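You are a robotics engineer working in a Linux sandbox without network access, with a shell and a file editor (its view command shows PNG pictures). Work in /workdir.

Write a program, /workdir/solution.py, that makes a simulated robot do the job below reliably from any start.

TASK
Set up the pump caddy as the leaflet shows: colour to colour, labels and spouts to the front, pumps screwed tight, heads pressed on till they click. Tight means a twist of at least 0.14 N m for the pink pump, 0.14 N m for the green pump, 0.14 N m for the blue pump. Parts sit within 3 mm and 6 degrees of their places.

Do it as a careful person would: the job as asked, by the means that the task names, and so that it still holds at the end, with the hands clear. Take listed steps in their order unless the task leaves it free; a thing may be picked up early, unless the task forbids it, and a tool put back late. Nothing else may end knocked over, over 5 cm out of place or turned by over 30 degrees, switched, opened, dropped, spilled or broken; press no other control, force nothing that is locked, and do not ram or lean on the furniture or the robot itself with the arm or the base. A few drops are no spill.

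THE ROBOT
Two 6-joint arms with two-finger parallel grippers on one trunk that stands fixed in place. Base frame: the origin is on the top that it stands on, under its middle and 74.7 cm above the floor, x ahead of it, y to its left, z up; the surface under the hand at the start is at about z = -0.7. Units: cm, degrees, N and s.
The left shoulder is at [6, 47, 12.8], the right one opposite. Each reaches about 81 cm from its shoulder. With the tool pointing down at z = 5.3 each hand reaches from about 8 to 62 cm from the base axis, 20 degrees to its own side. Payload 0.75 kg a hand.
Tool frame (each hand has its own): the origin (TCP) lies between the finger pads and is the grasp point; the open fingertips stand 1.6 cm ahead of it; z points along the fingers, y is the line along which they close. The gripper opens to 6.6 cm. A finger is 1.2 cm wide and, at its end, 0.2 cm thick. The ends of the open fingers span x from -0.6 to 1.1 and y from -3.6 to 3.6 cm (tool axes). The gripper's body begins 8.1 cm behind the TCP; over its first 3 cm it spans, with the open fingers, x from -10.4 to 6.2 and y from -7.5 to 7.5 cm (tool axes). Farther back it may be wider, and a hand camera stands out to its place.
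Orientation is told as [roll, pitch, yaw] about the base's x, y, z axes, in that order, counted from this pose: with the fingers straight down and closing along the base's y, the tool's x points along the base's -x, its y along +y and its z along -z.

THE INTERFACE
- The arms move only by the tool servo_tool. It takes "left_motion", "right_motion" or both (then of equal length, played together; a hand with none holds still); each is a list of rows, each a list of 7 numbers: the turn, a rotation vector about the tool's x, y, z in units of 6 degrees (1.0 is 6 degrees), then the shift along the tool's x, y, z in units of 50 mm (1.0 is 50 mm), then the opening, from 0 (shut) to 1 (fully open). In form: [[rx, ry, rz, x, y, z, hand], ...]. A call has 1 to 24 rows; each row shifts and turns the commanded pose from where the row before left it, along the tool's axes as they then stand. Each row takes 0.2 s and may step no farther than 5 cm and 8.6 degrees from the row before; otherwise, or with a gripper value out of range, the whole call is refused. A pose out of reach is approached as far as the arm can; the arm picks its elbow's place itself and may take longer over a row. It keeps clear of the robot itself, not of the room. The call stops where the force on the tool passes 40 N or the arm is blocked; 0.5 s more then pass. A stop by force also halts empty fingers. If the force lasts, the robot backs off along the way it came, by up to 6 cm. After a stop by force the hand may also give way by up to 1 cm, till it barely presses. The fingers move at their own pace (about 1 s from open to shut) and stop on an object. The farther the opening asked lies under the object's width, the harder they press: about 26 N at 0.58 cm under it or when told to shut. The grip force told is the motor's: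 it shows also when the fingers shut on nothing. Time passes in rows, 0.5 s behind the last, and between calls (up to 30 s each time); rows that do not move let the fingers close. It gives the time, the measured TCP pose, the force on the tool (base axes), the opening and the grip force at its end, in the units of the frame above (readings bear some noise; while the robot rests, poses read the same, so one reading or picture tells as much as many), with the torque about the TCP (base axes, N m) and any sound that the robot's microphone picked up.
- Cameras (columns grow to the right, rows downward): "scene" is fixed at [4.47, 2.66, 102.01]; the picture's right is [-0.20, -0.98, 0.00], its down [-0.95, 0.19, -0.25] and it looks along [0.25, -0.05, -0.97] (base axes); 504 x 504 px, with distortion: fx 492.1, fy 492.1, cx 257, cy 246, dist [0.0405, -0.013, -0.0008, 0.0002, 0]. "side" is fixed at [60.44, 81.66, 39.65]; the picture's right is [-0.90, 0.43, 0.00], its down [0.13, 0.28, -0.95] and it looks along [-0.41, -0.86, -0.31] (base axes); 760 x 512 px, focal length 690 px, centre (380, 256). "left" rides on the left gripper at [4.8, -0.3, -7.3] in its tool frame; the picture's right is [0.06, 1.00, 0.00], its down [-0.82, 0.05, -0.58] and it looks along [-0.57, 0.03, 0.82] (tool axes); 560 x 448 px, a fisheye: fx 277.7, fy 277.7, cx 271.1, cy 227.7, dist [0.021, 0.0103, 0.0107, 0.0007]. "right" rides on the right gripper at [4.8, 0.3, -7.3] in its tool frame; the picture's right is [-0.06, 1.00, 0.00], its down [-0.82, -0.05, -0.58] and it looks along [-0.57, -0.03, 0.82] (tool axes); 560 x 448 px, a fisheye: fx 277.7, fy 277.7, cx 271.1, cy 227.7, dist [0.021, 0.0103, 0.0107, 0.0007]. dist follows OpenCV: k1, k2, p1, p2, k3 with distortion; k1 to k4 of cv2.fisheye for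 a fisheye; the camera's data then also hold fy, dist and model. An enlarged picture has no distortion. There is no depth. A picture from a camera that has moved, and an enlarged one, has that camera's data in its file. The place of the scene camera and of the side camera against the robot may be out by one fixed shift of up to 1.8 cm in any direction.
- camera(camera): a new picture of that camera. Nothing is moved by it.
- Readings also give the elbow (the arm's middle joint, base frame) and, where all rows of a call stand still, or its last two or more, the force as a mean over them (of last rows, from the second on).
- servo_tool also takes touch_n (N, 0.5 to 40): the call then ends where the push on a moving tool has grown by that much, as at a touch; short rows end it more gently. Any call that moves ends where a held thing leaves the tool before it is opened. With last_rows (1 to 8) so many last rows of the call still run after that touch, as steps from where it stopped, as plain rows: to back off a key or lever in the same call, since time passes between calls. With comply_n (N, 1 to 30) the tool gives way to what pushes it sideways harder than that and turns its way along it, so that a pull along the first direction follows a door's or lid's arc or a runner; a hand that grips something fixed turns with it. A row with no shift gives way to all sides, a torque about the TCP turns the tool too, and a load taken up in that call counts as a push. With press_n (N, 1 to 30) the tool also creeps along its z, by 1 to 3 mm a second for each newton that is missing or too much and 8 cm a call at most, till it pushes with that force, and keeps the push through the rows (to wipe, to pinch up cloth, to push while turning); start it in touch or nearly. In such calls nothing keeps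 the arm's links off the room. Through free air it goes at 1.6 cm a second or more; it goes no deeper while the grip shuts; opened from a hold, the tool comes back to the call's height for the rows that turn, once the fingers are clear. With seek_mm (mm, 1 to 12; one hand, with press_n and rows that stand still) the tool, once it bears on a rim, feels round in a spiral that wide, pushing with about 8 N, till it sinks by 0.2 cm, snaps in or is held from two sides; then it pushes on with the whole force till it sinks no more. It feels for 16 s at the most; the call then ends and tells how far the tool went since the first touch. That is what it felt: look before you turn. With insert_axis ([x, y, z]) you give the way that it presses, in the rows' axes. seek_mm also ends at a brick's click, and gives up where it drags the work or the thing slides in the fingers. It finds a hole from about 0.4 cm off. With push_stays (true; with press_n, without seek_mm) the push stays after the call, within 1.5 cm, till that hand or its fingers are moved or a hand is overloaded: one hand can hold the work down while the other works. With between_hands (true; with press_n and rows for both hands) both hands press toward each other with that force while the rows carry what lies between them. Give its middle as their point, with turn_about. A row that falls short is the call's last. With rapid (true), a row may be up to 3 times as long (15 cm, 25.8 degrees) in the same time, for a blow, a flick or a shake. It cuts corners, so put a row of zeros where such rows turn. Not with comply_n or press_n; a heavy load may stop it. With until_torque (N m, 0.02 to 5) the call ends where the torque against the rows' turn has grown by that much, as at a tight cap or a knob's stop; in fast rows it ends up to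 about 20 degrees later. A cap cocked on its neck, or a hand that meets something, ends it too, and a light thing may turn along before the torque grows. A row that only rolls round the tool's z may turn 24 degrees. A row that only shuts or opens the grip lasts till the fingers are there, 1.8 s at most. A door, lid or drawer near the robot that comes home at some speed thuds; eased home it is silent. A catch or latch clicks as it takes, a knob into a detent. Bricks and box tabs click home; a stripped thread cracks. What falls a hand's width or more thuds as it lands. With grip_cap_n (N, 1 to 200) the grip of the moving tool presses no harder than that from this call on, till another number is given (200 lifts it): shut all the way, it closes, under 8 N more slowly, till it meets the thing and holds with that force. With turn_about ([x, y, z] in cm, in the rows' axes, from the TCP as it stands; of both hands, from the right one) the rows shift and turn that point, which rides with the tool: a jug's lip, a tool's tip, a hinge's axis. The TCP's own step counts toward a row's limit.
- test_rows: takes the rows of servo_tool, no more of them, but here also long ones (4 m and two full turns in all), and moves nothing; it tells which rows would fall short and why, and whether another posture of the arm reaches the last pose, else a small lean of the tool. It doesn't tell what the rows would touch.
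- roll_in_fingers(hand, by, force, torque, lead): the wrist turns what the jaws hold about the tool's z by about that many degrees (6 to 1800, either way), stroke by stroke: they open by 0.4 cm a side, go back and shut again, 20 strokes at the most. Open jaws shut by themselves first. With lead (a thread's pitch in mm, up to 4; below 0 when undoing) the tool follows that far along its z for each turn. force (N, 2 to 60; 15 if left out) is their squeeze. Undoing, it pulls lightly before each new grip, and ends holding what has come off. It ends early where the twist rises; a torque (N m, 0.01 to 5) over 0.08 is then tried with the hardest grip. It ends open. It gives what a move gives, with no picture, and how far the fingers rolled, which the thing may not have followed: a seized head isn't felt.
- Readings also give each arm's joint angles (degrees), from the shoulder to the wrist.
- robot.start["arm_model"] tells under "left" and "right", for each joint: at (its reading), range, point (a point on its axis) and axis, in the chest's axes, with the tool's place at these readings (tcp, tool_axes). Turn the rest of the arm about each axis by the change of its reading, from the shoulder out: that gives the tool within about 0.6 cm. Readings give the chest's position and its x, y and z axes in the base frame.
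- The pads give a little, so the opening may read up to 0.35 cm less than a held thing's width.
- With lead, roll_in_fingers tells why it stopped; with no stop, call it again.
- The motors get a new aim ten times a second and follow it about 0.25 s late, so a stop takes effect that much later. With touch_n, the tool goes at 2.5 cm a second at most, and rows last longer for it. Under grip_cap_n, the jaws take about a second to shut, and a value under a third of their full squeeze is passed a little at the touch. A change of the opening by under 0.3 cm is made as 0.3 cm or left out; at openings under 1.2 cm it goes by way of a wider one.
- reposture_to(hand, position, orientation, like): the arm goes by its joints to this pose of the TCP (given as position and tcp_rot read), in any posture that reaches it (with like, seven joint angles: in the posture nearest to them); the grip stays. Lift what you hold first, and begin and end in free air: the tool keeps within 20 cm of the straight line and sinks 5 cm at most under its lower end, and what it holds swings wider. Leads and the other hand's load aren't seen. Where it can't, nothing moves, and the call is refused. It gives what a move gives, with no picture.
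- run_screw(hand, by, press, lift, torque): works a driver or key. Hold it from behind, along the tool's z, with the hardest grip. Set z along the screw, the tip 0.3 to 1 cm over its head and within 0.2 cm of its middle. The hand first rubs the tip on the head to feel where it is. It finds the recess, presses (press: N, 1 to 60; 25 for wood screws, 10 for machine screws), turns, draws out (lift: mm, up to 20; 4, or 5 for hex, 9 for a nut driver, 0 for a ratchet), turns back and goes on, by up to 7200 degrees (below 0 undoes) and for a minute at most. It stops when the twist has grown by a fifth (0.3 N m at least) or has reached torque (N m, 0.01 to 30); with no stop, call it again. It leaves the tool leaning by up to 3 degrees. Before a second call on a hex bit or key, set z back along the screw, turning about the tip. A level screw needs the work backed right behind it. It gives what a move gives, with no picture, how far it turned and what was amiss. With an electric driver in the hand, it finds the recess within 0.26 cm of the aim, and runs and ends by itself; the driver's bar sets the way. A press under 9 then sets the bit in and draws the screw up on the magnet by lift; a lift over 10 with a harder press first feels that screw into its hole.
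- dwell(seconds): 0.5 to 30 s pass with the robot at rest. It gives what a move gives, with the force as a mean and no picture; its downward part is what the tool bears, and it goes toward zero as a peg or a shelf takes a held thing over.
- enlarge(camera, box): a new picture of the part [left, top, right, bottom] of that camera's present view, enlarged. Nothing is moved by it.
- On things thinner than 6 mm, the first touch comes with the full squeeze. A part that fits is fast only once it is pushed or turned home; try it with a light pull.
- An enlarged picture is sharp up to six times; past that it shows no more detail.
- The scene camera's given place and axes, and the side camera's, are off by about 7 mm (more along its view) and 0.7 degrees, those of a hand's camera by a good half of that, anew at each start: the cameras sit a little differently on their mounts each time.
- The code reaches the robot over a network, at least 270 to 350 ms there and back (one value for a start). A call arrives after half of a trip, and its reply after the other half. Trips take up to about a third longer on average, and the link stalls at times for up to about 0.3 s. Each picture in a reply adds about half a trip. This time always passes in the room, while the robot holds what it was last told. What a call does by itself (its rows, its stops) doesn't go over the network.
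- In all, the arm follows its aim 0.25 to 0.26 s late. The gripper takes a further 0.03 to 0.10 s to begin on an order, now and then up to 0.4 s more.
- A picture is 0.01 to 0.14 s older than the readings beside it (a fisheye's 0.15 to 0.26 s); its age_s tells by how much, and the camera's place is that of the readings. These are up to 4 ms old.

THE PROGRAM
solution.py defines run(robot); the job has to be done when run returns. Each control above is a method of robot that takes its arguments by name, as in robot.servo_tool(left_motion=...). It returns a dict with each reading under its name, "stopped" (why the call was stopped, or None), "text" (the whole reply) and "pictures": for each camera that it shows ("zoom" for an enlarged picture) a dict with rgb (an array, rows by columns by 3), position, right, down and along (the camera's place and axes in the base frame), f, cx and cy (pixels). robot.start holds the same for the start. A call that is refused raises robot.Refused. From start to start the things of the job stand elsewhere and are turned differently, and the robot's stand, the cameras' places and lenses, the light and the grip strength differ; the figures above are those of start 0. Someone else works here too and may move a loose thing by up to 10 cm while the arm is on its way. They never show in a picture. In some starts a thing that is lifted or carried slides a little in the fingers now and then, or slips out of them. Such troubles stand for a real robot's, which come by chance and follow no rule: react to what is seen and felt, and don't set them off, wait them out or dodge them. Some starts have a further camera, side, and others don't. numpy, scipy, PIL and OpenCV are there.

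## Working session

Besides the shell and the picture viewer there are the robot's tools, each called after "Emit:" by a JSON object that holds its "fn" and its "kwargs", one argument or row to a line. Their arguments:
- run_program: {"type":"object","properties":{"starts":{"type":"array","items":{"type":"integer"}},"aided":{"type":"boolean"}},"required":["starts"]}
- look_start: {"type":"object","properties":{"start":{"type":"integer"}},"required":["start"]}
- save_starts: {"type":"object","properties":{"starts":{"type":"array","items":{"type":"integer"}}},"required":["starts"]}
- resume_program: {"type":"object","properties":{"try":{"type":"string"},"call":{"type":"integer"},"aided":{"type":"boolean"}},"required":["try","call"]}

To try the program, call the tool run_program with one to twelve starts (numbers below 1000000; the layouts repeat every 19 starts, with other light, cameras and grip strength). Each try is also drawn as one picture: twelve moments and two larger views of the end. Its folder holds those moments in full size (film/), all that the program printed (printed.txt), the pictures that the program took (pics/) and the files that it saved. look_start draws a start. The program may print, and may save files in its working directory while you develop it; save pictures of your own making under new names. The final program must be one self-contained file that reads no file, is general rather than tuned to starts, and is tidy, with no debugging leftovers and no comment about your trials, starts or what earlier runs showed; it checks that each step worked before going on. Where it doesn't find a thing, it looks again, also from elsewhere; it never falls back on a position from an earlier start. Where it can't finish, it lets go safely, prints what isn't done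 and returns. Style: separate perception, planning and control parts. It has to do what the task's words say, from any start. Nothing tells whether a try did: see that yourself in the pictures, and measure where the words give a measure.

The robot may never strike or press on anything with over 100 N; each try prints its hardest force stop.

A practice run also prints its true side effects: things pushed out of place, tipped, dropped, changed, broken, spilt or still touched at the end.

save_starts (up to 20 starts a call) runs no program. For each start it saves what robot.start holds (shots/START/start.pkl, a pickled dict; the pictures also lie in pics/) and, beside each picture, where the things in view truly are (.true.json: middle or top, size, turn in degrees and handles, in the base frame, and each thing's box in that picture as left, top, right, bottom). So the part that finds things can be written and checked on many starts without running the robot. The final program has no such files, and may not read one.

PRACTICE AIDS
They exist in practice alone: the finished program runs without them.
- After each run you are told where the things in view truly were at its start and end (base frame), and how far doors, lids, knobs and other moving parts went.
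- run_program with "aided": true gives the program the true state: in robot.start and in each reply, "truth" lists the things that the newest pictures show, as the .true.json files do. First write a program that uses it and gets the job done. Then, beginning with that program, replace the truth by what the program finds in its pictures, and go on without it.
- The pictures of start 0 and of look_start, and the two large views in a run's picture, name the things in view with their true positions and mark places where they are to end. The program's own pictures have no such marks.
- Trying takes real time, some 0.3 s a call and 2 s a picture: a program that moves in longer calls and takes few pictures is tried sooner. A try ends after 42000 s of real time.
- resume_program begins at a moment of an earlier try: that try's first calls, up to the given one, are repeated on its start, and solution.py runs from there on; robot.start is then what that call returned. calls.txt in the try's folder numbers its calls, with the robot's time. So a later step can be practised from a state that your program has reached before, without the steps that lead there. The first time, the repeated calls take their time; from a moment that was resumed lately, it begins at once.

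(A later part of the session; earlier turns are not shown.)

```bash
cd /workdir; cat src/50_planning.py src/60_control.py
```

```text
# ======================================================================================
# Planning
# ======================================================================================

FINGER_SKIN = np.vstack([Solid(FINGER_WEDGE).skin(0.5), Solid(FINGER_KNUCKLE).skin(1.2)])
BODY_SKIN = np.vstack([solid.skin(1.8) for solid in HAND_BODY.solids])
FOREARM_RADIUS = 4.0
SAFE_LEVEL = BOTTLE_HEIGHT + 2.5
PARKED = np.array([-24.0, -25.0, 105.0, 0.0, 100.0, -24.0])  # each arm beside its own shoulder, out of the view


def is_parked(arm):
    return abs(arm.q - PARKED).max() < 8


def finger_points(opening):
    one = FINGER_SKIN + [0, opening / 2, 0]
    return np.vstack([one, one * [1, -1, 1]])


class Space:
    """Tells how near points come to a set of things."""

    def __init__(self, things):
        placed = [(solid, thing.pose) for thing in things for solid in thing.shape.solids]
        self.middles = np.array([apply(T, solid.middle) for solid, T in placed])
        self.radii = np.array([solid.radius for solid, _ in placed])
        self.normals = [solid.normals @ T[:3, :3].T for solid, T in placed]
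        self.offsets = [solid.offsets + normals @ T[:3, 3] for (solid, T), normals in zip(placed, self.normals)]

    def clearance(self, points, limit=4.0):
        bounds = cdist(self.middles, points) - self.radii[:, None]
        for k in np.flatnonzero(bounds.min(1) < limit):
            near = points[bounds[k] < limit]
            if len(near):
                limit = min(limit, (near @ self.normals[k].T - self.offsets[k]).max(1).min())
        return limit


def strain(q):
    """How awkward a posture is for precise work; infinite where the arm should not go."""
    if q is None or not (abs(q[0]) < 120 and -95 < q[1] < 66 and 27 < q[2] < 165 and abs(q[3]) < 150
                         and 14 < q[4] < 123 and abs(q[5]) < 168):
        return math.inf
    return (max(0, 55 - q[2]) / 25) ** 2 + (max(0, 40 - q[4]) / 25) ** 2 + (q[3] / 110) ** 2 + 0.4 * (q[5] / 165) ** 4


def arm_clearance(arm, space, q, opening, load=None):
    """How near the hand, its load (points in the tool's frame) and the forearm come to things."""
    tool = arm.tool_at(q)
    points = [finger_points(opening), BODY_SKIN] + ([load] if load is not None else [])
    joints = apply(arm.calibration.base, arm.kinematics.chain(q)[1][[2, 4]])
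    return min(space.clearance(apply(tool, np.vstack(points))),
               space.clearance(np.linspace(*joints, 9), 4.0 + FOREARM_RADIUS) - FOREARM_RADIUS)


def stride(arm, start, end):
    """About how far the hand's outer parts move between two postures."""
    poses = [arm.kinematics.forward(q) for q in np.linspace(start, end, 5)]
    twists = np.array([twist_between(a, b) for a, b in zip(poses, poses[1:])])
    return np.linalg.norm(twists[:, :3], axis=1).sum(), np.linalg.norm(twists[:, 3:], axis=1).sum()


def raised(arm, q, level):
    """The posture with the tool no lower than the level, drawn towards the shoulder if need be."""
    tool = arm.tool_at(q)
    if tool[2, 3] > level - 0.5:
        return q
    inward = unit((arm.shoulder - tool[:3, 3]) * [1, 1, 0])
    for pull in range(0, 21, 2):
        higher = arm.solve(shifted(tool, Z * (level - tool[2, 3]) + inward * pull))
        if strain(higher) < math.inf:
            return higher
    return None


def ways_up(arm, q, level):
    """Ways from a posture up to a level: straight up, or else first a step aside."""
    yield [q, raised(arm, q, level)]
    tool = arm.tool_at(q)
    inward = unit((arm.shoulder - tool[:3, 3]) * [1, 1, 0])
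    for distance, turn in itertools.product((7, 13), (0, 45, -45, 80, -80, 110, -110)):
        aside = arm.solve(shifted(tool, rot(Z * turn * DEG) @ inward * distance))
        if strain(aside) < math.inf:
            yield [q, aside, raised(arm, aside, level)]


def plan_route(arm, world, goal, margin=2.0):
    """Postures between which the joints can move evenly to the goal without touching anything."""
    space = Space(world.obstacles(arm.held))
    load = apply(arm.hold, arm.held.shape.skin) if arm.held else None

    @functools.lru_cache(maxsize=None)
    def clearance(q):
        return arm_clearance(arm, space, np.array(q), arm.width, load)

    ends = [(arm.tool_at(q)[:3, 3], clearance(tuple(q))) for q in (arm.q, goal)]

    def free(route, margin):
        if any(q is None for q in route):
            return False
        for start, end in zip(route, route[1:]):
            shift, turn = stride(arm, start, end)
            for q in np.linspace(start, end, 2 + int((shift + 12 * turn) / 1.5)):
                here = arm.tool_at(q)[:3, 3]
                needed = min([margin] + [gap - 0.15 for point, gap in ends if np.linalg.norm(here - point) < 12])
                if clearance(tuple(q)) < needed:
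                    return False
        return True

    levels = np.arange(min(point[2] for point, _ in ends), 42, 3.0)
    if np.linalg.norm((ends[0][0] - ends[1][0])[:2]) > 9:  # go over the tallest loose part, wherever it may have been put
        points = finger_points(arm.width) if load is None else load
        high = SAFE_LEVEL - min((points @ arm.tool_at(q)[2, :3]).min() for q in (arm.q, goal))
        levels = np.r_[np.arange(high, 42, 3.0), levels[levels < high][::-1]]
    for needed, count in ((margin, 1), (margin, None), (0.55 * margin, None)):
        for level in levels:
            up, down = (next((way for way in itertools.islice(ways_up(arm, q, level), count) if free(way, needed)), None)
                        for q in (arm.q, goal))
            if up and down and free([up[-1], down[-1]], needed):
                route = up + down[::-1]
                return [q for last, q in zip(route, route[1:]) if q is not last]
    raise Trouble(f"the {arm.side} arm has no free way")


Leg = collections.namedtuple("Leg", "arm grip start end cost final")  # an arm takes a part at `start` to `end`


def opening_for(part, grip):
    return min(grip.width + part.spare, FULL_OPENING) if grip.width else 0.0


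def backed(tool, distance):
    return tool @ pose(position=-Z * distance)


class GripPlanner:
    """Chooses the arm and the grip for moving a part, by way of free spots if no one grip will do."""

    RELAY_COST, SPOTS = 2.5, 10

    def __init__(self, arms, world, part):
        self.world, self.part = world, part
        self.space = Space(world.obstacles(part))
        self.holds = list(itertools.product(arms, filter(self.fits, part.grips)))
        self.known_costs = {}

    def fits(self, grip):
        """Whether the open hand slides over the part to this grip without meeting it."""
        own = Space([self.part.at(np.eye(4))])
        points = np.vstack([finger_points(opening_for(self.part, grip)), BODY_SKIN])
        return all(own.clearance(apply(backed(grip.tool, back), points)) > 0.2 for back in (0, 1.5, 3))

    def cost_at(self, arm, grip, place):
        """What it costs to take or leave the part at this pose; infinite if that cannot be done."""
        tool = place @ grip.tool
        if tool[2, 2] > -0.2:
            return math.inf
        key = (arm.side, *np.round(tool[:3].ravel() + 1e-6, 2))
        if key not in self.known_costs:
            self.known_costs[key] = self.tool_cost(arm, tool, opening_for(self.part, grip), self.part.lift(place))
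        return self.known_costs[key]

    def tool_cost(self, arm, tool, opening, lift):
        postures = []
        for T in (tool, backed(tool, self.part.approach), shifted(tool, Z * lift)):
            postures.append(arm.solve(T))
            if strain(postures[-1]) == math.inf or abs(postures[-1] - postures[0]).max() > 45:
                return math.inf
        tips = self.space.clearance(apply(tool, finger_points(opening)), 1.0)
        body = min(self.space.clearance(apply(tool, BODY_SKIN), 2.0),
                   arm_clearance(arm, self.space, postures[1], opening) + 0.4)
        if tips < 0.1 or body < 0.35:
            return math.inf
        return 0.5 * (strain(postures[0]) + max(map(strain, postures))) + max(0, 0.5 - tips) + max(0, 2 - body)

    def options(self, place):
        """For each hold its least cost at this pose, and how the part is thought turned for that."""
        ways = [place @ pose(rot(Z * turn)) for turn in self.part.turns]
        costs = np.array([[self.cost_at(arm, grip, way) for way in ways] for arm, grip in self.holds])
        return costs.min(1), [ways[k] for k in costs.argmin(1)]

    def spots(self, up):
        """Resting poses on the roomiest parts of the work top, each with what it costs."""
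        part, space = self.part, Space(self.world.obstacles(self.part)[:-3] + self.world.obstacles()[-2:])
        found = []
        for x, y in itertools.product(np.arange(-26, 20, 5), (-16.0, -5.0, 1.0, 7.0, 12.0, 16.0)):
            places = []
            for yaw in np.arange(0, part.FULL_TURN, 30 * DEG) if ground_level(x, y) <= 0 else ():
                place = part.resting(up, yaw, x, y, ground_level(x, y))
                points = apply(place, part.shape.skin)
                room = min(space.clearance(points), np.linalg.norm(points[:, :2] - self.world.base[:2, 3], axis=1).min() - 9)
                if room > 2.0 and abs(points[:, 1] - BOARD_FRONT).min() > 1.0:
                    places.append((0.3 * (4 - room) + 0.02 * np.linalg.norm(place[:2, 3] - part.seat[:2, 3]), place))
            if places:
                found.append(places)
        return sum(sorted(found, key=lambda places: min(cost for cost, _ in places))[:self.SPOTS], [])

    def plan(self, setbacks):
        """The next leg of the part's way to its seat. `setbacks` adds to the cost of holds that have failed."""
        part = self.part
        grip_costs = np.array([grip.cost for _, grip in self.holds])
        takes, starts = self.options(part.pose)
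        takes = takes + [setbacks.get(hold, 0) for hold in self.holds]
        leaves, ends = self.options(part.seat)
        leaves = leaves + grip_costs
        goals = [(leaves if part.ready_to_seat else leaves + math.inf, ends)]
        for up in part.rests():
            if (takes + goals[0][0]).min() < takes.min() + leaves.min() + self.RELAY_COST:
                break
            known = np.min([leaves] + [costs for costs, _ in goals], axis=0)
            spots = [(extra, *self.options(place)) for extra, place in self.spots(up)]
            for _ in range(2):
                onward = [self.RELAY_COST + extra + (costs + known).min() for extra, costs, _ in spots]
                arrivals = [costs + 0.3 * grip_costs + more for (_, costs, _), more in zip(spots, onward)]
                known = np.min([known] + arrivals, axis=0)
            goals += [(costs, ways) for costs, (_, _, ways) in zip(arrivals, spots)]
            if min((takes + costs).min() for costs, _ in goals) < 12:
                break
        totals = np.array([takes + costs for costs, _ in goals])
        goal, hold = np.unravel_index(totals.argmin(), totals.shape)
        if totals[goal, hold] == math.inf:
            raise Trouble(f"no arm can bring the {part.name} to its place")
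        return Leg(*self.holds[hold], starts[hold], goals[goal][1][hold], totals[goal, hold], goal == 0)


def plan_on_seat(arms, world, part, grips, rolled=None):
    """The arm and the grip for working on a part in its seat; if `rolled` is given, with the wrist turned so far."""
    space, options = Space(world.obstacles(part, part.host)), []
    for arm, grip in itertools.product(arms, grips):
        postures = [arm.solve(backed(part.pose @ grip.tool, back)) for back in (0, part.approach)]
        cost = sum(map(strain, postures)) / 2 + grip.cost + 0.3 * is_parked(arm)
        if cost < math.inf:
            room = min(arm_clearance(arm, space, q, opening_for(part, grip)) for q in postures)
            cost += 0 if rolled is None else abs(postures[0] @ arm.kinematics.roll - rolled) / 30
            options += [(cost + max(0, 1 - room), arm, grip)] if room > 0.1 else []
    if not options:
        raise Trouble(f"no arm gets at the {part.name} in its place")
    return min(options, key=lambda option: option[0])[1:]


def far_seats_first(parts):
    """An order in which the hand need not reach over the parts that it has already put in."""
    source = np.mean([part.last_seen for part in parts], axis=0)
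    return sorted(parts, key=lambda part: -np.linalg.norm(part.seat[:3, 3] - source))


def aimed_view(arm, target, azimuth, slope, distance):
    """The tool's pose from which the hand camera looks at a point from that bearing and slope (0: from above)."""
    outward = np.array([math.cos(azimuth), math.sin(azimuth), 0])
    eye = target + distance * (outward * math.sin(slope) + Z * math.cos(slope))
    lean = slope - 25 * DEG
    along = -Z * math.cos(lean) - outward * math.sin(lean)
    closing = np.cross(outward, Z)
    R = np.c_[np.cross(closing, along), closing, along]
    return pose(R, eye - R @ arm.calibration.mount[:3, 3])


View = collections.namedtuple("View", "cost arm posture eye")


def plan_views(arms, world, target, slopes, distance, margin=2.5):
    """The views that the hand cameras can get of a point, from these slopes in degrees."""
    space, views = Space(world.obstacles()), []
    for arm, azimuth, slope in itertools.product(arms, np.arange(0, 360, 20) * DEG, slopes):
        tool = aimed_view(arm, target, azimuth, slope * DEG, distance)
        q = arm.solve(tool)
        if strain(q) < math.inf and arm_clearance(arm, space, q, FULL_OPENING) > margin:
            views.append(View(strain(q) + 0.6 * is_parked(arm), arm, q, apply(tool, arm.calibration.mount[:3, 3])))
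    return views


def apart(views, count):
    """The first of the views that lie well apart from one another."""
    chosen = []
    for view in views:
        if len(chosen) < count and all(np.linalg.norm(view.eye - other.eye) > 9 for other in chosen):
            chosen.append(view)
    return chosen


# ======================================================================================
# Control
# ======================================================================================

class Friction:
    """Each joint stops short of its aim: by its sag, and by a dead band against the way that it was moving.

    Both have a fixed share and one that grows with the joint's load. They are tracked as the arm moves.
    """

    TYPICAL = [[0, 0.17, 0, 0], [0, 0.45, -0.16, 0.08], [0, 0.3, -0.09, 0.04],
               [0, 0.12, -0.5, 0.4], [0, 0.18, 0, 0.3], [0, 0.17, 0, 0]]
    DOUBT = [[0.15, 0.08, 0, 0], [0.3, 0.2, 0.03, 0.03], [0.3, 0.2, 0.03, 0.03],
             [0.1, 0.08, 0.3, 0.3], [0.12, 0.1, 0.3, 0.3], [0.15, 0.08, 0, 0]]
    DRIFT = np.array([[0.12, 0.03], [0.25, 0.15], [0.25, 0.12], [0.1, 0.04], [0.15, 0.05], [0.15, 0.03]])

    def __init__(self):
        self.state = np.array(self.TYPICAL, float)
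        self.covariance = np.array([np.diag(doubt) ** 2 for doubt in self.DOUBT])

    @staticmethod
    def terms(ways, torques):
        return np.c_[np.ones(6), ways, torques, ways * abs(torques)]

    def lead(self, ways, torques):
        return (self.terms(ways, torques) * self.state).sum(1)

    def learn(self, ways, torques, lags, travel):
        self.covariance[:, [0, 1], [0, 1]] += (self.DRIFT * np.clip(travel / 25, 0.3, 1.0)) ** 2
        for joint in np.flatnonzero(ways):
            h, P = self.terms(ways, torques)[joint], self.covariance[joint]
            gain = P @ h / (h @ P @ h + 0.12 ** 2)
            self.state[joint] += gain * np.clip(lags[joint] - h @ self.state[joint], -1.2, 1.2)
            self.covariance[joint] = P - np.outer(gain, h @ P)
        self.state[:, [1, 3]] = np.maximum(self.state[:, [1, 3]], [0.03, 0.0])


def told_tool(reply, side):
    turn = Rotation.from_euler("xyz", reply[side + "_tcp_rot"], degrees=True).as_matrix()
    return pose(turn @ FINGERS_DOWN, reply[side + "_position"])


class Arm:
    """One arm with its hand. Poses are the tool's true ones, in the world."""

    ROW_SHIFT, ROW_TURN, ROW_ROLL, ROWS = 4.8, 8.3 * DEG, 23.0, 24
    COARSENESS = [1.5, 4.0, 2.0, 0.7, 0.7, 0.3]  # how loath each joint is to be used for a small correction
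    STIFFNESS = np.array([0.75, 4.6, 4.0, 0.18, 0.65, 0.18])  # N m for each degree that a joint is held back
    MOST_GIVE = 6.0  # degrees by which a joint may be held back in pressing
    CALLS_PER_RESET = 14

    def __init__(self, robot, side):
        self.robot, self.side = robot, side
        self.kinematics = Kinematics(robot.start, side)
        self.told_mount = inverse(told_tool(robot.start, side)) @ Picture(robot.start["pictures"][side]).told
        self.calibration = Calibration(self.kinematics, np.eye(4), self.told_mount)
        self.friction = Friction()
        self.aim = told_tool(robot.start, side)  # where the motors are told to put the tool, in the base frame
        self.aim_age = math.inf  # rows add to the aim, so it is known less well with each call
        self.opening = FULL_OPENING
        self.correction = np.eye(4)  # from the calibrated pose to the one that the last picture showed
        self.held, self.hold, self.grip = None, None, None  # the part in the fingers, its pose in the tool's frame
        self.sounds = ""
        self.read(robot.start)

    def read(self, reply):
        q = np.array(reply[self.side + "_joint angles"])[Kinematics.JOINTS]
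        self.q = self.kinematics.refine(q, told_tool(reply, self.side))
        self.width = reply[self.side + "_width"]
        self.twist = reply[self.side + "_wrist_torque"][2]  # against screwing down
        self.sounds += str(reply.get("heard") or "")
        self.reply = reply  # DEV
        return reply.get("stopped")

    def tool_at(self, q):
        return self.correction @ self.calibration.tool(q)

    @property
    def tool(self):
        return self.tool_at(self.q)

    @property
    def load(self):
        """The pose of the held part."""
        return self.tool @ self.hold

    @property
    def grips_load(self):
        return abs(self.width + 0.15 - self.grip.width) < 0.5

    @property
    def shoulder(self):
        return apply(self.calibration.base, self.kinematics.shoulder)

    @property
    def rolled(self):
        """How far the wrist stands turned in the way that screws down, in degrees."""
        return self.q @ self.kinematics.roll

    def solve(self, target):
        return self.calibration.solve(inverse(self.correction) @ target)

    def rates(self, q, point):
        """The twist at a point of the tool's frame for each degree of each joint."""
        tool, axes = self.tool_at(q), np.kron(np.eye(2), self.calibration.base[:3, :3])
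        return carrying(tool[:3, 3], apply(tool, point)) @ axes @ self.kinematics.jacobian(q)[1]

    def torques(self, q):
        return self.kinematics.torques(q, self.held.mass if self.held else 0.0)

    def lead(self, q, ways):
        return self.friction.lead(ways, self.torques(q))

    # ---- commands to the robot

    def reset_aim(self):
        """Sets the motors' aim to where the arm is; to be done in free air."""
        aim = self.kinematics.forward(self.q + self.lead(self.q, np.zeros(6)))
        turn = Rotation.from_matrix(aim[:3, :3] @ FINGERS_DOWN).as_euler("xyz", degrees=True)
        with contextlib.suppress(self.robot.Refused):
            self.read(self.robot.reposture_to(hand=self.side, position=aim[:3, 3].tolist(), orientation=turn.tolist(),
                                              like=np.insert(self.q, 2, 0.0).tolist()))
            self.aim, self.aim_age = aim, 0

    def play(self, moves, **options):
        """Plays moves of the tool in its own axes, one a row. Tells why it stopped, if it did."""
        for first in range(0, len(moves), self.ROWS):
            batch = moves[first:first + self.ROWS]
            rows = [np.r_[rot_vector(T[:3, :3]) / (6 * DEG), T[:3, 3] / 5, self.opening / FULL_OPENING].tolist()
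                    for T in batch]
            try:
                stopped = self.read(self.robot.servo_tool(**{self.side + "_motion": rows}, **options))
            except self.robot.Refused as refusal:
                raise Trouble(f"a move of the {self.side} arm was refused: {refusal}") from None
            self.aim, self.aim_age = rigid(functools.reduce(np.matmul, batch, self.aim)), self.aim_age + 1
            if stopped:
                log("stopped", stopped[:150])
                self.aim, self.aim_age = self.kinematics.forward(self.q), math.inf
                return stopped
        return None

    def send(self, aims):
        """Plays aims of the tool in the base frame, one a row where they are near enough."""
        steps = [self.aim]
        for end in aims:
            last = steps[-1]
            twist = twist_between(last, end)
            count = math.ceil(max(np.linalg.norm(twist[:3]) / self.ROW_SHIFT,
                                  np.linalg.norm(twist[3:]) / self.ROW_TURN, 1e-6))
            steps += [nudged(last, twist * (k + 1) / count) for k in range(count)]
        return self.play([inverse(a) @ b for a, b in zip(steps, steps[1:])])

    def roll(self, degrees, pace=ROW_ROLL, **options):
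        """Turns the last joint alone, by `pace` degrees a row at most."""
        count = math.ceil(max(abs(degrees), 1e-6) / pace)
        return self.play([pose(rot(Z * degrees * DEG / count))] * count, **options)

    def set_opening(self, opening):
        self.opening = opening
        self.play([np.eye(4)])

    # ---- moves

    def follow(self, path, free=True):
        """Leads the joints along a path, one posture a row, each ahead by what its friction takes."""
        aims, ways, turned_at, start = [], np.zeros(6), self.q.copy(), self.q
        for q in path:
            moved = q - turned_at
            ways = np.where(abs(moved) > 0.06, np.sign(moved), ways)
            turned_at = np.where((abs(moved) > 0.06) | (moved * ways > 0), q, turned_at)
            aims.append(q + self.lead(q, ways))
        stopped = self.send([self.kinematics.forward(q) for q in aims + aims[-1:] * 2])
        if free and not stopped:
            self.friction.learn(ways, self.torques(self.q), aims[-1] - self.q, abs(self.q - start).max())
        return stopped

    def travel(self, route):
        """Moves the joints evenly from posture to posture, easing off at each."""
        if self.aim_age > self.CALLS_PER_RESET:
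            self.reset_aim()
        path, last, pace = [], self.q, 0.7 if self.held else 0.95
        for q in route:
            shift, turn = stride(self, last, q)
            rows = max(shift / self.ROW_SHIFT, turn / self.ROW_TURN) / pace
            speeds = np.minimum(np.minimum(np.arange(1, rows + 3), np.arange(1, rows + 3)[::-1]), 2.5)
            path += [last + (q - last) * share for share in np.cumsum(speeds) / speeds.sum()]
            last = q
        stopped = self.follow(path)
        if stopped:
            raise Trouble(f"the {self.side} arm was stopped on its way: {stopped}")

    def straight(self, target, step):
        """Postures that lead the tool straight to the target, `step` apart."""
        start = self.tool
        twist = twist_between(start, target)
        count = math.ceil(max(np.linalg.norm(twist[:3]), 15 * np.linalg.norm(twist[3:]), 1e-6) / step)
        path = [self.solve(nudged(start, twist * (k + 1) / count)) for k in range(count)]
        if any(q is None or np.any(q < self.kinematics.limits[:, 0]) or np.any(q > self.kinematics.limits[:, 1])
               for q in path) or abs(np.diff([self.q] + path, axis=0)).max() > 25:
            raise Trouble(f"the {self.side} arm cannot reach there")
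        return path

    def move(self, target, step=1.2):
        stopped = self.follow(self.straight(target, step))
        if stopped:
            raise Trouble(f"the {self.side} hand was stopped: {stopped}")

    def push(self, target, step=0.5):
        """Moves straight towards a target that the tool may not get to. Gives by how much it fell short."""
        way = unit(target[:3, 3] - self.tool[:3, 3])
        self.follow(self.straight(target, step), free=False)
        log("push left", fmt(twist_between(self.tool, target)), "F", self.reply[self.side + "_contact_force"], "w", self.width)
        return way @ (target[:3, 3] - self.tool[:3, 3])

    def press(self, target, force, point):
        """Bears straight down with a force (N) at a point of the tool's frame, keeping the tool over the target."""
        q = self.straight(shifted(target, Z * (self.tool[2, 3] - target[2, 3])), 5.0)[-1]
        give = -force * self.rates(q, point)[2] / (100 * DEG) / self.STIFFNESS
        give /= max(1.0, abs(give).max() / self.MOST_GIVE)
        aim = self.kinematics.forward(q + give + self.lead(q, np.clip((q + give - self.q) / 0.1, -1, 1)))
        stopped = self.send([blend(self.aim, aim, share) for share in (0.4, 0.7, 1.0, 1.0)])
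        log("press %.0f left" % force, fmt(twist_between(self.tool, target)), "F", self.reply[self.side + "_contact_force"], "give", give, self.reply.get("heard", ""))
        return stopped

    def relax(self):
        """Takes the push off whatever the hand touches."""
        self.follow([self.q], free=False)

    def settle(self, target, point=(0, 0, 0), shift=0.06, turn=0.7 * DEG, tries=5):
        """Corrects the last small error as it shows at a point of the tool's frame, best with the finest joints."""
        allowed = np.r_[shift, shift, 0.22, np.broadcast_to(turn, 3)]
        for n in range(tries + 1):
            tool = self.tool
            miss = carrying(tool[:3, 3], apply(tool, point)) @ twist_between(tool, target) / allowed
            if abs(miss).max() < 1 or n == tries:
                break
            J = self.rates(self.q, point) / allowed[:, None]
            self.follow([self.q + np.linalg.solve(J.T @ J + np.diag(self.COARSENESS) ** 2, J.T @ miss)])
        log("settled", n, fmt(miss * allowed))
```

```bash
cd /workdir; cat src/40_sight.py src/35_calib.py; cat dev/rec.py dev/build.py
```

```text
# ======================================================================================
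# Perception: the scene camera
# ======================================================================================

def resting_spread(part, place, shift, turn_deg):
    """The covariance of a part's pose as it rests on something."""
    tilt = 0.3 if tilt_of(place) < 25 * DEG else 2.0
    return carried(spread([shift, shift, 0.15], [tilt, tilt, turn_deg]), apply(place, part.middle), place[:3, 3])


def side_colours(picture, bottle, things):
    """For each side of a bottle, from the front round to the right: +1 a label, -1 plain, 0 not seen."""
    eye, verdicts = picture.pose[:3, 3], np.zeros(4)
    patch = np.array([[x, -BOTTLE_WIDTH / 2, LABEL_HEIGHT + z]
                      for x in np.linspace(-1.2, 1.2, 5) for z in np.linspace(-1.4, 1.4, 6)])
    for k in range(4):
        side = bottle.pose @ pose(rot(Z * k * math.pi / 2))
        points = apply(side, patch)
        pixels = picture.project(points)
        shown = picture.shows(pixels) & (unit(eye - points) @ -side[:3, 1] > 0.3)
        if shown.any():
            shown[shown] = ~hidden(eye, points[shown], things)
        if shown.sum() >= 8 and np.sqrt(np.linalg.eigvalsh(np.cov(pixels[shown].T))[0]) > 1.5:
            coloured = picture.sample(picture.mask(bottle.colour), pixels[shown]).mean()
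            log(bottle.name, "side", k, "coloured %.2f facing %.2f" % (coloured, unit(eye - points[0]) @ -side[:3, 1]))
            verdicts[k] = 1 if coloured < 0.35 else -1 if coloured > 0.8 else 0
    return verdicts


class SceneCamera:
    """Finds the caddy and the parts from above."""

    def __init__(self, robot):
        self.robot = robot
        self.world, self.picture = None, None
        self.placing = np.eye(4)  # from the camera's told pose to its true pose in the world
        self.board_saturation = None

    def shoot(self):
        self.picture = Picture(self.robot.camera(camera="scene")["pictures"]["scene"])
        self.picture.pose = self.placing @ self.picture.told
        return self.picture

    def enlarge(self, points, border):
        """An enlarged picture of these points, with the same white as the whole one."""
        whole = self.picture
        pixels = whole.project(points)
        half = np.ptp(pixels, axis=0).max() / 2 + border * whole.f[0] / whole.pose[2, 3]
        half = np.clip(half, whole.size.min() / 12, whole.size.min() / 2 - 1)
        middle = np.clip((pixels.min(0) + pixels.max(0)) / 2, half, whole.size - 1 - half)
        box = [int(round(value)) for value in (*(middle - half), *(middle + half))]
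        data = self.robot.enlarge(camera="scene", box=box)["pictures"]["zoom"]
        same = whole.rgb[box[1]:box[3], box[0]:box[2]].mean((0, 1))
        picture = Picture(data, data["rgb"].mean((0, 1)) / same)
        picture.pose = self.placing @ picture.told
        return picture

    def find_caddy(self):
        """Sets up the world about the caddy. Gives None if no caddy shows."""
        self.placing = np.eye(4)
        whole = self.shoot()
        for closer in (False, True):
            self.placing, whole.pose = np.eye(4), whole.told
            view = self.enlarge(box_corners((15, 45), (-25, 25), (0,)), 3) if closer else whole
            for place, order in caddy_guesses(view, np.zeros(3))[:3]:
                caddy = Thing("caddy", caddy_shape(order), np.eye(4))
                self.placing = inverse(place)
                whole.pose = self.placing @ whole.told
                near = self.enlarge(caddy.shape.vertices, 3)
                doubt = (carried(spread([0.3, 0.3, 2.0], [0.7, 0.7, 2.0]), np.zeros(3), near.pose[:3, 3]))
                fit = Fit(near, [caddy], doubt)
                log("caddy", fit.support["caddy"])
                if fit.support["caddy"] > 0.55:
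                    self.placing = near.pose @ inverse(near.told)
                    whole.pose = self.placing @ whole.told
                    round_it = whole.project(oblong(0, 0, 0, *CADDY_SIZE[:2] + 5, 3))
                    self.board_saturation = float(np.median(whole.sample(whole.hsv[..., 1], round_it)))
                    self.world = World(order, self.placing)
                    return self.world
        return None

    def search(self, picture, part):
        others = [t for t in self.world.things(part) if t is not self.world.rack]
        return Search(picture, part, others, picture.pose[2, 3], self.board_saturation)

    def still_there(self, part):
        if part.pose is None:
            return False
        score, place = self.search(self.picture, part).match(part.pose, 4)
        return score > 0.62 and np.linalg.norm(place[:3, 3] - part.pose[:3, 3]) < 0.7

    def find(self, part):
        """Searches the last picture for a lost part, likelier close to where it was, and checks it enlarged."""
        def merit(match):
            return match[0] - 0.003 * np.linalg.norm(match[1][:2, 3] - part.last_seen[:2])

        best, looked_at = None, []
        for _, guess in sorted(self.search(self.picture, part).candidates(), key=merit, reverse=True)[:5]:
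            middle = apply(guess, part.middle)
            if any(np.linalg.norm(middle - point) < 4 for point in looked_at):
                continue
            looked_at.append(middle)
            picture = self.enlarge(apply(guess, part.shape.vertices), 3)
            for score, place in self.search(picture, part).candidates()[:3]:
                others = [t.at(seen=False) for t in self.world.things(part)]
                fit = Fit(picture, [part.at(place, resting_spread(part, place, 0.2, 4))] + others)
                worth = merit((0.5 * (score + fit.support[part.name]), place))
                log(part.name, "cand %.2f sup %.2f" % (score, fit.support[part.name]), fit.poses[part.name][:3, 3], fit.poses[part.name][2, :3])
                if (score > 0.55 or fit.support[part.name] > 0.8) and (not best or worth > best[0]):
                    best = worth, fit.poses[part.name], picture
            if best and best[0] > 0.68:
                break
        if best and best[0] > 0.45:
            part.note(best[1])
            if isinstance(part, Bottle):
                part.note_sides(side_colours(best[2], part, self.world.things(part)))

    def survey(self):
        """Brings the poses of the loose parts up to date."""
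        self.shoot()
        world = self.world
        parts = [p for p in (*world.bottles, *world.heads, *world.pumps, world.trough) if not p.over_seat(p.pose)]
        moved = [p for p in parts if not self.still_there(p)]
        for part in moved:
            part.lose()
        for part in moved:
            self.find(part)
        if world.rack is None:
            world.add_rack()


# ======================================================================================
# Perception: the hand cameras
# ======================================================================================

class HandCamera:
    """Measures, from close by, where its hand truly is and how the parts lie."""

    HELD_FAST, SLIPPED = spread([0.15, 0.1, 0.15], [0.6, 0.8, 1.0]), spread([0.6, 0.15, 0.6], [2, 10, 6])

    def __init__(self, robot, arm, world):
        self.robot, self.arm, self.world = robot, arm, world
        self.white, self.picture = None, None
        self.doubt = None  # the covariance of the last picture's pose

    def shoot(self):
        arm = self.arm
        data = self.robot.camera(camera=arm.side)["pictures"][arm.side]
        self.picture = Picture(data, self.white)
        arm.q = arm.kinematics.refine(arm.q, self.picture.told @ inverse(arm.told_mount))
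        self.picture.pose = arm.tool @ arm.calibration.mount
        self.doubt = arm.calibration.camera_spread(arm.q)
        return self.picture

    def look(self):
        """Takes a picture and brings the poses of the hand and of its load up to date."""
        self.shoot()
        if self.arm.held:
            self.measure_load()
        return self.fix_hand()

    def riders(self):
        arm = self.arm
        fingers = Thing("fingers", fingers_shape(round(arm.width, 1)), arm.tool, seen=False)
        return [fingers] + ([arm.held.at(arm.load, seen=False)] if arm.held else [])

    def scenery(self, *without):
        return [t.at(seen=False) for t in self.world.things(self.arm.held, *without)]

    def fix_hand(self, seed=np.eye(4)):
        """Corrects the hand's pose by the caddy in the last picture. Tells whether enough of the caddy showed."""
        arm, picture, caddy = self.arm, self.picture, self.world.caddy
        before, picture.pose = picture.pose, seed @ picture.pose
        riders = [t.at(seed @ t.pose) for t in self.riders()]
        fit = Fit(picture, [caddy.at()] + self.scenery(caddy), self.doubt, riders)
        log("fix", arm.side, "sup %.2f n %d" % (fit.support["caddy"], fit.count["caddy"]), fmt(twist_between(before, picture.pose)))
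        keep_picture(picture, fit)
        if fit.support["caddy"] < 0.65 or fit.count["caddy"] < 40:
            picture.pose = before
            return False
        arm.calibration.add_sighting(arm.q, picture.pose, np.linalg.inv(fit.weight - 0.99 * fit.prior_weight))
        arm.correction = rigid(picture.pose @ inverse(arm.calibration.camera(arm.q)[0]))
        self.doubt = fit.spreads["camera"]
        return True

    def first_fix(self):
        """Like fix_hand, for a hand that may be centimetres from where it is thought to be."""
        guesses = caddy_guesses(self.picture, self.world.base[:3, 3])
        seeds = [inverse(place) for place, _ in guesses if np.linalg.norm(place[:3, 3]) < 12]
        return any(self.fix_hand(seed) for seed in seeds[:2] + [np.eye(4)])

    def fix_mount(self):
        """Finds the camera's place on the hand from the open fingers in the last picture."""
        arm, picture = self.arm, self.picture
        picture.pose = arm.calibration.mount
        fit = Fit(picture, [Thing("fingers", fingers_shape(round(arm.width, 2)), np.eye(4))], spread(0.3, 0.35))
        log("mount", "sup %.2f" % fit.support["fingers"], fmt(twist_between(arm.told_mount, picture.pose)))
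        if fit.support["fingers"] > 0.55:
            arm.calibration.add_mount_sighting(picture.pose, fit.spreads["camera"] + spread(0.03, 0.05))
        picture.pose = arm.tool @ arm.calibration.mount

    def measure(self, part, place, doubts):
        """Fits a part near a pose with ever wider covariances, which have to be clearly better. Gives pose and support."""
        others = [t for t in self.scenery(part) + self.riders() if t.name != part.name]
        fits = []
        for handicap, doubt in zip(itertools.count(0, 0.08), doubts):
            if fits and max(fits)[0] > 0.93 - handicap:
                break
            fit = Fit(self.picture, [part.at(place, doubt)] + others, spacing=4.0)
            support = fit.support[part.name] if fit.count[part.name] > 12 else 0.0
            log("measure", part.name, "sup %.2f n %d" % (support, fit.count[part.name]), fmt(twist_between(place, fit.poses[part.name])), "at", fit.poses[part.name][:3, 3])
            fits.append((support - handicap, support, fit))
        _, support, fit = max(fits)
        keep_picture(self.picture, fit)
        return fit.poses[part.name], support

    def locate(self, part, place, shift=0.3, turn_deg=3.0):
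        """The pose of a part that rests near `place`, level or else askew; None if it does not show there."""
        seen_from = carried(self.doubt, self.picture.pose[:3, 3], place[:3, 3])
        doubts = [resting_spread(part, place, k * shift, k * turn_deg) for k in (1, 3)]
        doubts.append(carried(spread(1.5 * shift, 2 * turn_deg), apply(place, part.middle), place[:3, 3]))
        found, support = self.measure(part, place, [doubt + seen_from for doubt in doubts])
        return found if support > 0.55 else None

    def search(self, part):
        """Searches the whole of the last picture for a lost part."""
        picture = self.picture
        search = Search(picture, part, self.scenery(part), picture.pose[2, 3], float(np.median(picture.hsv[..., 1])))
        for guess in [place for score, place in search.candidates()[:3] if score > 0.5] + [part.seat]:
            found = self.locate(part, guess)
            if found is not None:
                part.note(found)
                return

    def measure_load(self):
        arm = self.arm
        tool, load = arm.tool, arm.load
        found, support = self.measure(arm.held, load, [carried(doubt, tool[:3, 3], load[:3, 3], tool[:3, :3])
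                                                       for doubt in (self.HELD_FAST, self.SLIPPED)])
        if support > 0.45:
            arm.hold = rigid(inverse(tool) @ found)

    def read_label(self, bottle):
        bottle.note_sides(side_colours(self.picture, bottle, self.scenery(bottle) + self.riders()))


# ======================================================================================
# Perception: where a hand truly is
# ======================================================================================

class Calibration:
    """Maps an arm's joint readings to its tool's true pose, learnt from what its camera sees.

    The unknowns are the joints' offsets, their sag under the arm's weight, the place of the robot's
    base in the world and the place of the camera on the hand.
    """

    OFFSETS, SAG, BASE, MOUNT = slice(0, 6), slice(6, 12), slice(12, 18), slice(18, 24)
    LEFT_OVER = spread(0.05, 0.15)  # what this model does not explain, at the tool
    PRIOR = np.r_[[1.5, 1.5, 1.5, 3, 3, 3], [0.01, 0.4, 0.5, 0.8, 0.8, 0.01],
                  [2.5, 2.5, 1.0], np.array([0.1, 0.1, 1.5]) * DEG, [0.3] * 3, [0.35 * DEG] * 3]

    def __init__(self, kinematics, base, mount):
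        self.kinematics, self.first_base, self.first_mount = kinematics, base, mount
        self.values, self.covariance = np.zeros(24), np.diag(self.PRIOR ** 2)
        self.base, self.mount = base, mount
        self.sightings, self.mount_sightings = [], []

    def levers(self, q):
        """How far the hand's weight hangs out from each joint's axis, in half metres."""
        T, points, axes = self.kinematics.chain(q)
        return np.cross(axes, apply(T, [0, 0, -12]) - points)[:, 2] / -50

    def errors(self, q):
        return self.values[self.OFFSETS] + self.values[self.SAG] * self.levers(q)

    def tool(self, q):
        return self.base @ self.kinematics.forward(q + self.errors(q))

    def solve(self, target):
        """Joint readings that put the tool at the target; None if it is too far."""
        target = inverse(self.base) @ target
        true = self.kinematics.solve(target)
        if true is None:
            return None
        T, J = self.kinematics.jacobian(true)
        true = true + np.linalg.solve(J.T @ J + 1e-7 * np.eye(6), J.T @ twist_between(T, target))
        return true - self.errors(true - self.values[self.OFFSETS])

    def camera(self, q):
        """The camera's pose, its twist for each unknown, and the covariance of what is left over."""
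        T, joints = self.kinematics.jacobian(q + self.errors(q))
        tool = self.base @ T
        camera = tool @ self.mount
        from_tool, from_base = (carrying(origin[:3, 3], camera[:3, 3]) for origin in (tool, self.base))
        joints = from_tool @ np.kron(np.eye(2), self.base[:3, :3]) @ joints
        J = np.hstack([joints, joints * self.levers(q), from_base, np.kron(np.eye(2), tool[:3, :3])])
        return camera, J, from_tool @ self.LEFT_OVER @ from_tool.T

    def camera_spread(self, q):
        _, J, left_over = self.camera(q)
        return J @ self.covariance @ J.T + 2 * left_over

    def add_sighting(self, q, camera, covariance):
        self.sightings = self.sightings[-59:] + [(q, camera, covariance)]
        self.refit()

    def add_mount_sighting(self, mount, covariance):
        self.mount_sightings.append((mount, covariance))
        self.refit()

    def refit(self):
        for _ in range(3):
            weight = np.diag(self.PRIOR ** -2.0)
            pull = -weight @ self.values
            terms = [(np.eye(24)[self.MOUNT], twist_between(self.mount, mount), covariance)
                     for mount, covariance in self.mount_sightings]
            for q, seen, covariance in self.sightings:
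                camera, J, left_over = self.camera(q)
                terms.append((J, twist_between(camera, seen), covariance + left_over))
            for J, miss, covariance in terms:
                surprise = miss @ np.linalg.solve(covariance + J @ self.covariance @ J.T, miss)
                w = np.linalg.inv(covariance) / max(1.0, surprise / 20)
                weight, pull = weight + J.T @ w @ J, pull + J.T @ w @ miss
            self.values = self.values + np.linalg.solve(weight, pull)
            self.base = nudged(self.first_base, self.values[self.BASE])
            self.mount = nudged(self.first_mount, self.values[self.MOUNT])
        self.covariance = np.linalg.inv(weight)

import pickle,traceback
class Rec:
    def __init__(s,robot): s.r=robot; s.start=robot.start; s.Refused=robot.Refused; s.log=[('start',{},dict(robot.start))]; s.truth={}; s.note(robot.start); s.t=0; globals()['REC']=s
    def note(s,o):
        for t in o.get('truth') or []: s.truth[t['name']]=t
        s.t=o.get('time_s',getattr(s,'__dict__').get('t',0))
    def __getattr__(s,n):
        def f(**k):
            try: o=getattr(s.r,n)(**k)
            except s.Refused as e: log('REFUSED',n,str(e)[:200]); raise
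            s.log.append((n,k,dict(o))); s.note(o)
            if o.get('heard'): log('HEARD',o['heard'])
            return o
        return f
    def save(s):
        chunk,size,k=[],0,0
        for e in s.log+[None]:
            if e is None or size>30e6: pickle.dump(chunk,open('log%02d.pkl'%k,'wb')); chunk,size,k=[],0,k+1
            if e is not None: chunk.append(e); size+=sum(p['rgb'].nbytes for p in (e[2].get('pictures') or {}).values())+6000
        pickle.dump(KEPT,open('kept.pkl','wb'))
np.set_printoptions(precision=2,suppress=True,linewidth=190,floatmode='fixed',sign=' ')
def rpy2R(rpy): return Rotation.from_euler('xyz',rpy,degrees=True).as_matrix()@FINGERS_DOWN
def fmt(tw): return str(tw/np.r_[1,1,1,DEG,DEG,DEG])
KEPT=[]; REC=None; LOGFILE=open('log.txt','w')
def log(*a):
    print('[%d %.0f]'%(len(REC.log)-1,REC.t) if REC else '',*a,file=LOGFILE,flush=True)
def truth_of(part):
    n={'pink bottle':'pink shampoo bottle','green bottle':'green conditioner bottle','blue bottle':'blue body wash bottle','trough':'drip trough'}.get(part.name) or part.name.replace('head','pump head')
    t=REC.truth.get(n); return t and (t['centre'],t['yaw'],t['tilt'])
def keep_picture(p,fit):
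    marks=[]
    for thing,points,normals,targets,sure,trust in fit.matches:
        marks.append(np.c_[p.project(apply(thing.pose,points)),fit.misses(thing,points,normals,targets),sure])
    KEPT.append(dict(call=len(REC.log)-1 if REC else 0,told=p.told,pose=p.pose,white=p.white,marks=np.vstack(marks) if marks else np.zeros((0,4)),things=[(t.name,t.pose,t.seen) for t in fit.things],
        priors=[(n,pr,c) for (n,_,c),pr in zip(fit.free,fit.priors)]))
_run=run
def run(robot):
    rb=Rec(robot)
    try: _run(rb)
    except Exception: log(traceback.format_exc()); print(traceback.format_exc()[-600:])
    finally: log('END'); rb.save()
import glob,sys
parts=sorted(glob.glob('/workdir/src/*.py'))+sys.argv[1:]
open('/workdir/solution.py','w').write(''.join(open(p).read() for p in parts))
```

```bash
cd /workdir; for s in 0; do grep -E "LEG|TROUBLE|inserted|stopped|HEARD" runs/016_start$s/log.txt | cut -c1-210; done
```

```text
[46 99] LEG trough right lean 0 at [-2.50  0.00  2.00] cost 0.10 True [ 0.00 -3.43  2.60]
[74 146] inserted trough True True [-0.02 -3.41  2.60]
[76 150] LEG blue bottle left lean -60 at [ 0.00  0.00  6.00] cost 5.40 False [  4.00  16.00   0.00]
[89 188] HEARD thud
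[89 188] stopped stopped in row 24 (left hand): the held thing left the tool; the commanded pose is now the measured one
[89 188] TROUBLE blue bottle the left arm was stopped on its way: stopped in row 24 (left hand): the held thing left the tool; the commanded pose is now the measured one
[95 198] LEG blue bottle right lean 0 at [ 0.00  0.00  7.40] cost 0.12 True [ 7.20  2.65  0.80]
[121 242] inserted blue bottle True True [ 7.29  2.55  0.80]
[121 242] LEG green bottle left lean -15 at [ 0.00  0.00  7.40] cost 0.21 True [ 0.00  2.65  0.80]
[147 288] inserted green bottle True True [-0.12  2.77  0.80]
[150 296] LEG pink bottle left lean 0 at [ 0.00  0.00  7.40] cost 0.00 True [-7.20  2.65  0.80]
[160 314] stopped stopped in row 5 (left hand): the held thing left the tool; the commanded pose is now the measured one
[160 314] TROUBLE pink bottle the left arm was stopped on its way: stopped in row 5 (left hand): the held thing left the tool; the commanded pose is now the measured one
[166 322] LEG pink bottle left lean -45 at [ 0.00  0.00  7.40] cost 3.75 False [-16.00  12.00   0.00]
[192 372] LEG pink bottle left lean -15 at [ 0.00  0.00  7.40] cost 0.21 True [-7.20  2.65  0.80]
[213 409] inserted pink bottle True True [-7.32  2.60  0.80]
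[215 415] LEG pink pump right lean -30 at [ 0.00  0.00  0.85] cost 1.20 True [-7.32  2.73 10.05]
[248 471] inserted pink pump True False [-7.22  2.62 10.79]
[293 565] stopped stopped in row 20 (left hand): the torque grew by the amount asked; the commanded pose is now the measured one
[312 591] LEG green pump right lean 0 at [ 0.00  0.00  0.85] cost 0.40 True [  0.07   2.77  10.05]
[340 640] inserted green pump True False [  0.03   2.69  10.72]
[381 723] stopped stopped in row 21 (right hand): the torque grew by the amount asked; the commanded pose is now the measured one
[398 745] LEG blue pump right lean 0 at [ 0.00  0.00  0.85] cost 0.18 True [  7.32   2.64  10.05]
[425 793] inserted blue pump True False [  7.23   2.71  10.77]
[460 872] stopped stopped in row 19 (right hand): the torque grew by the amount asked; the commanded pose is now the measured one
[482 906] LEG pink head right lean -15 at [ 0.00  0.00  1.75] cost 5.51 False [-4.52 16.00  0.00]
[507 966] LEG pink head left lean -30 at [ 0.00  0.00  1.75] cost 0.95 True [-7.14  2.63 12.40]
[517 988] TROUBLE pink head the fingers met something on their way to the pink head
[522 999] LEG pink head left lean -15 at [ 0.00  0.00  1.75] cost 1.21 True [-7.14  2.63 12.40]
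[528 1012] TROUBLE pink head the fingers met something on their way to the pink head
[534 1024] LEG pink head left lean -30 at [ 0.00  0.00  1.75] cost 1.28 True [-7.14  2.63 12.40]
[564 1074] inserted pink head True False [-7.07  2.45 12.78]
[589 1114] stopped stopped in row 3 (left hand): the force on the tool passed its limit at 40 N (the readings are from after the stop); the commanded pose is now the mea
[607 1141] LEG green head right lean 0 at [ 0.00  0.00  1.75] cost 0.89 True [  0.01   2.69  12.36]
[631 1185] HEARD snap
[635 1190] inserted green head True True [  0.01   2.64  12.36]
[635 1190] LEG blue head right lean 0 at [ 0.00  0.00  1.75] cost 0.52 True [  7.19   2.68  12.36]
[656 1224] HEARD snap
[660 1228] inserted blue head True True [  7.21   2.68  12.53]
[681 1273] stopped stopped in row 3 (left hand): the force on the tool passed its limit at 40 N (the readings are from after the stop); the commanded pose is now the mea
[698 1299] HEARD snap
[698 1299] stopped stopped in row 3 (left hand): the force on the tool passed its limit at 40 N (the readings are from after the stop); the commanded pose is now the mea
```

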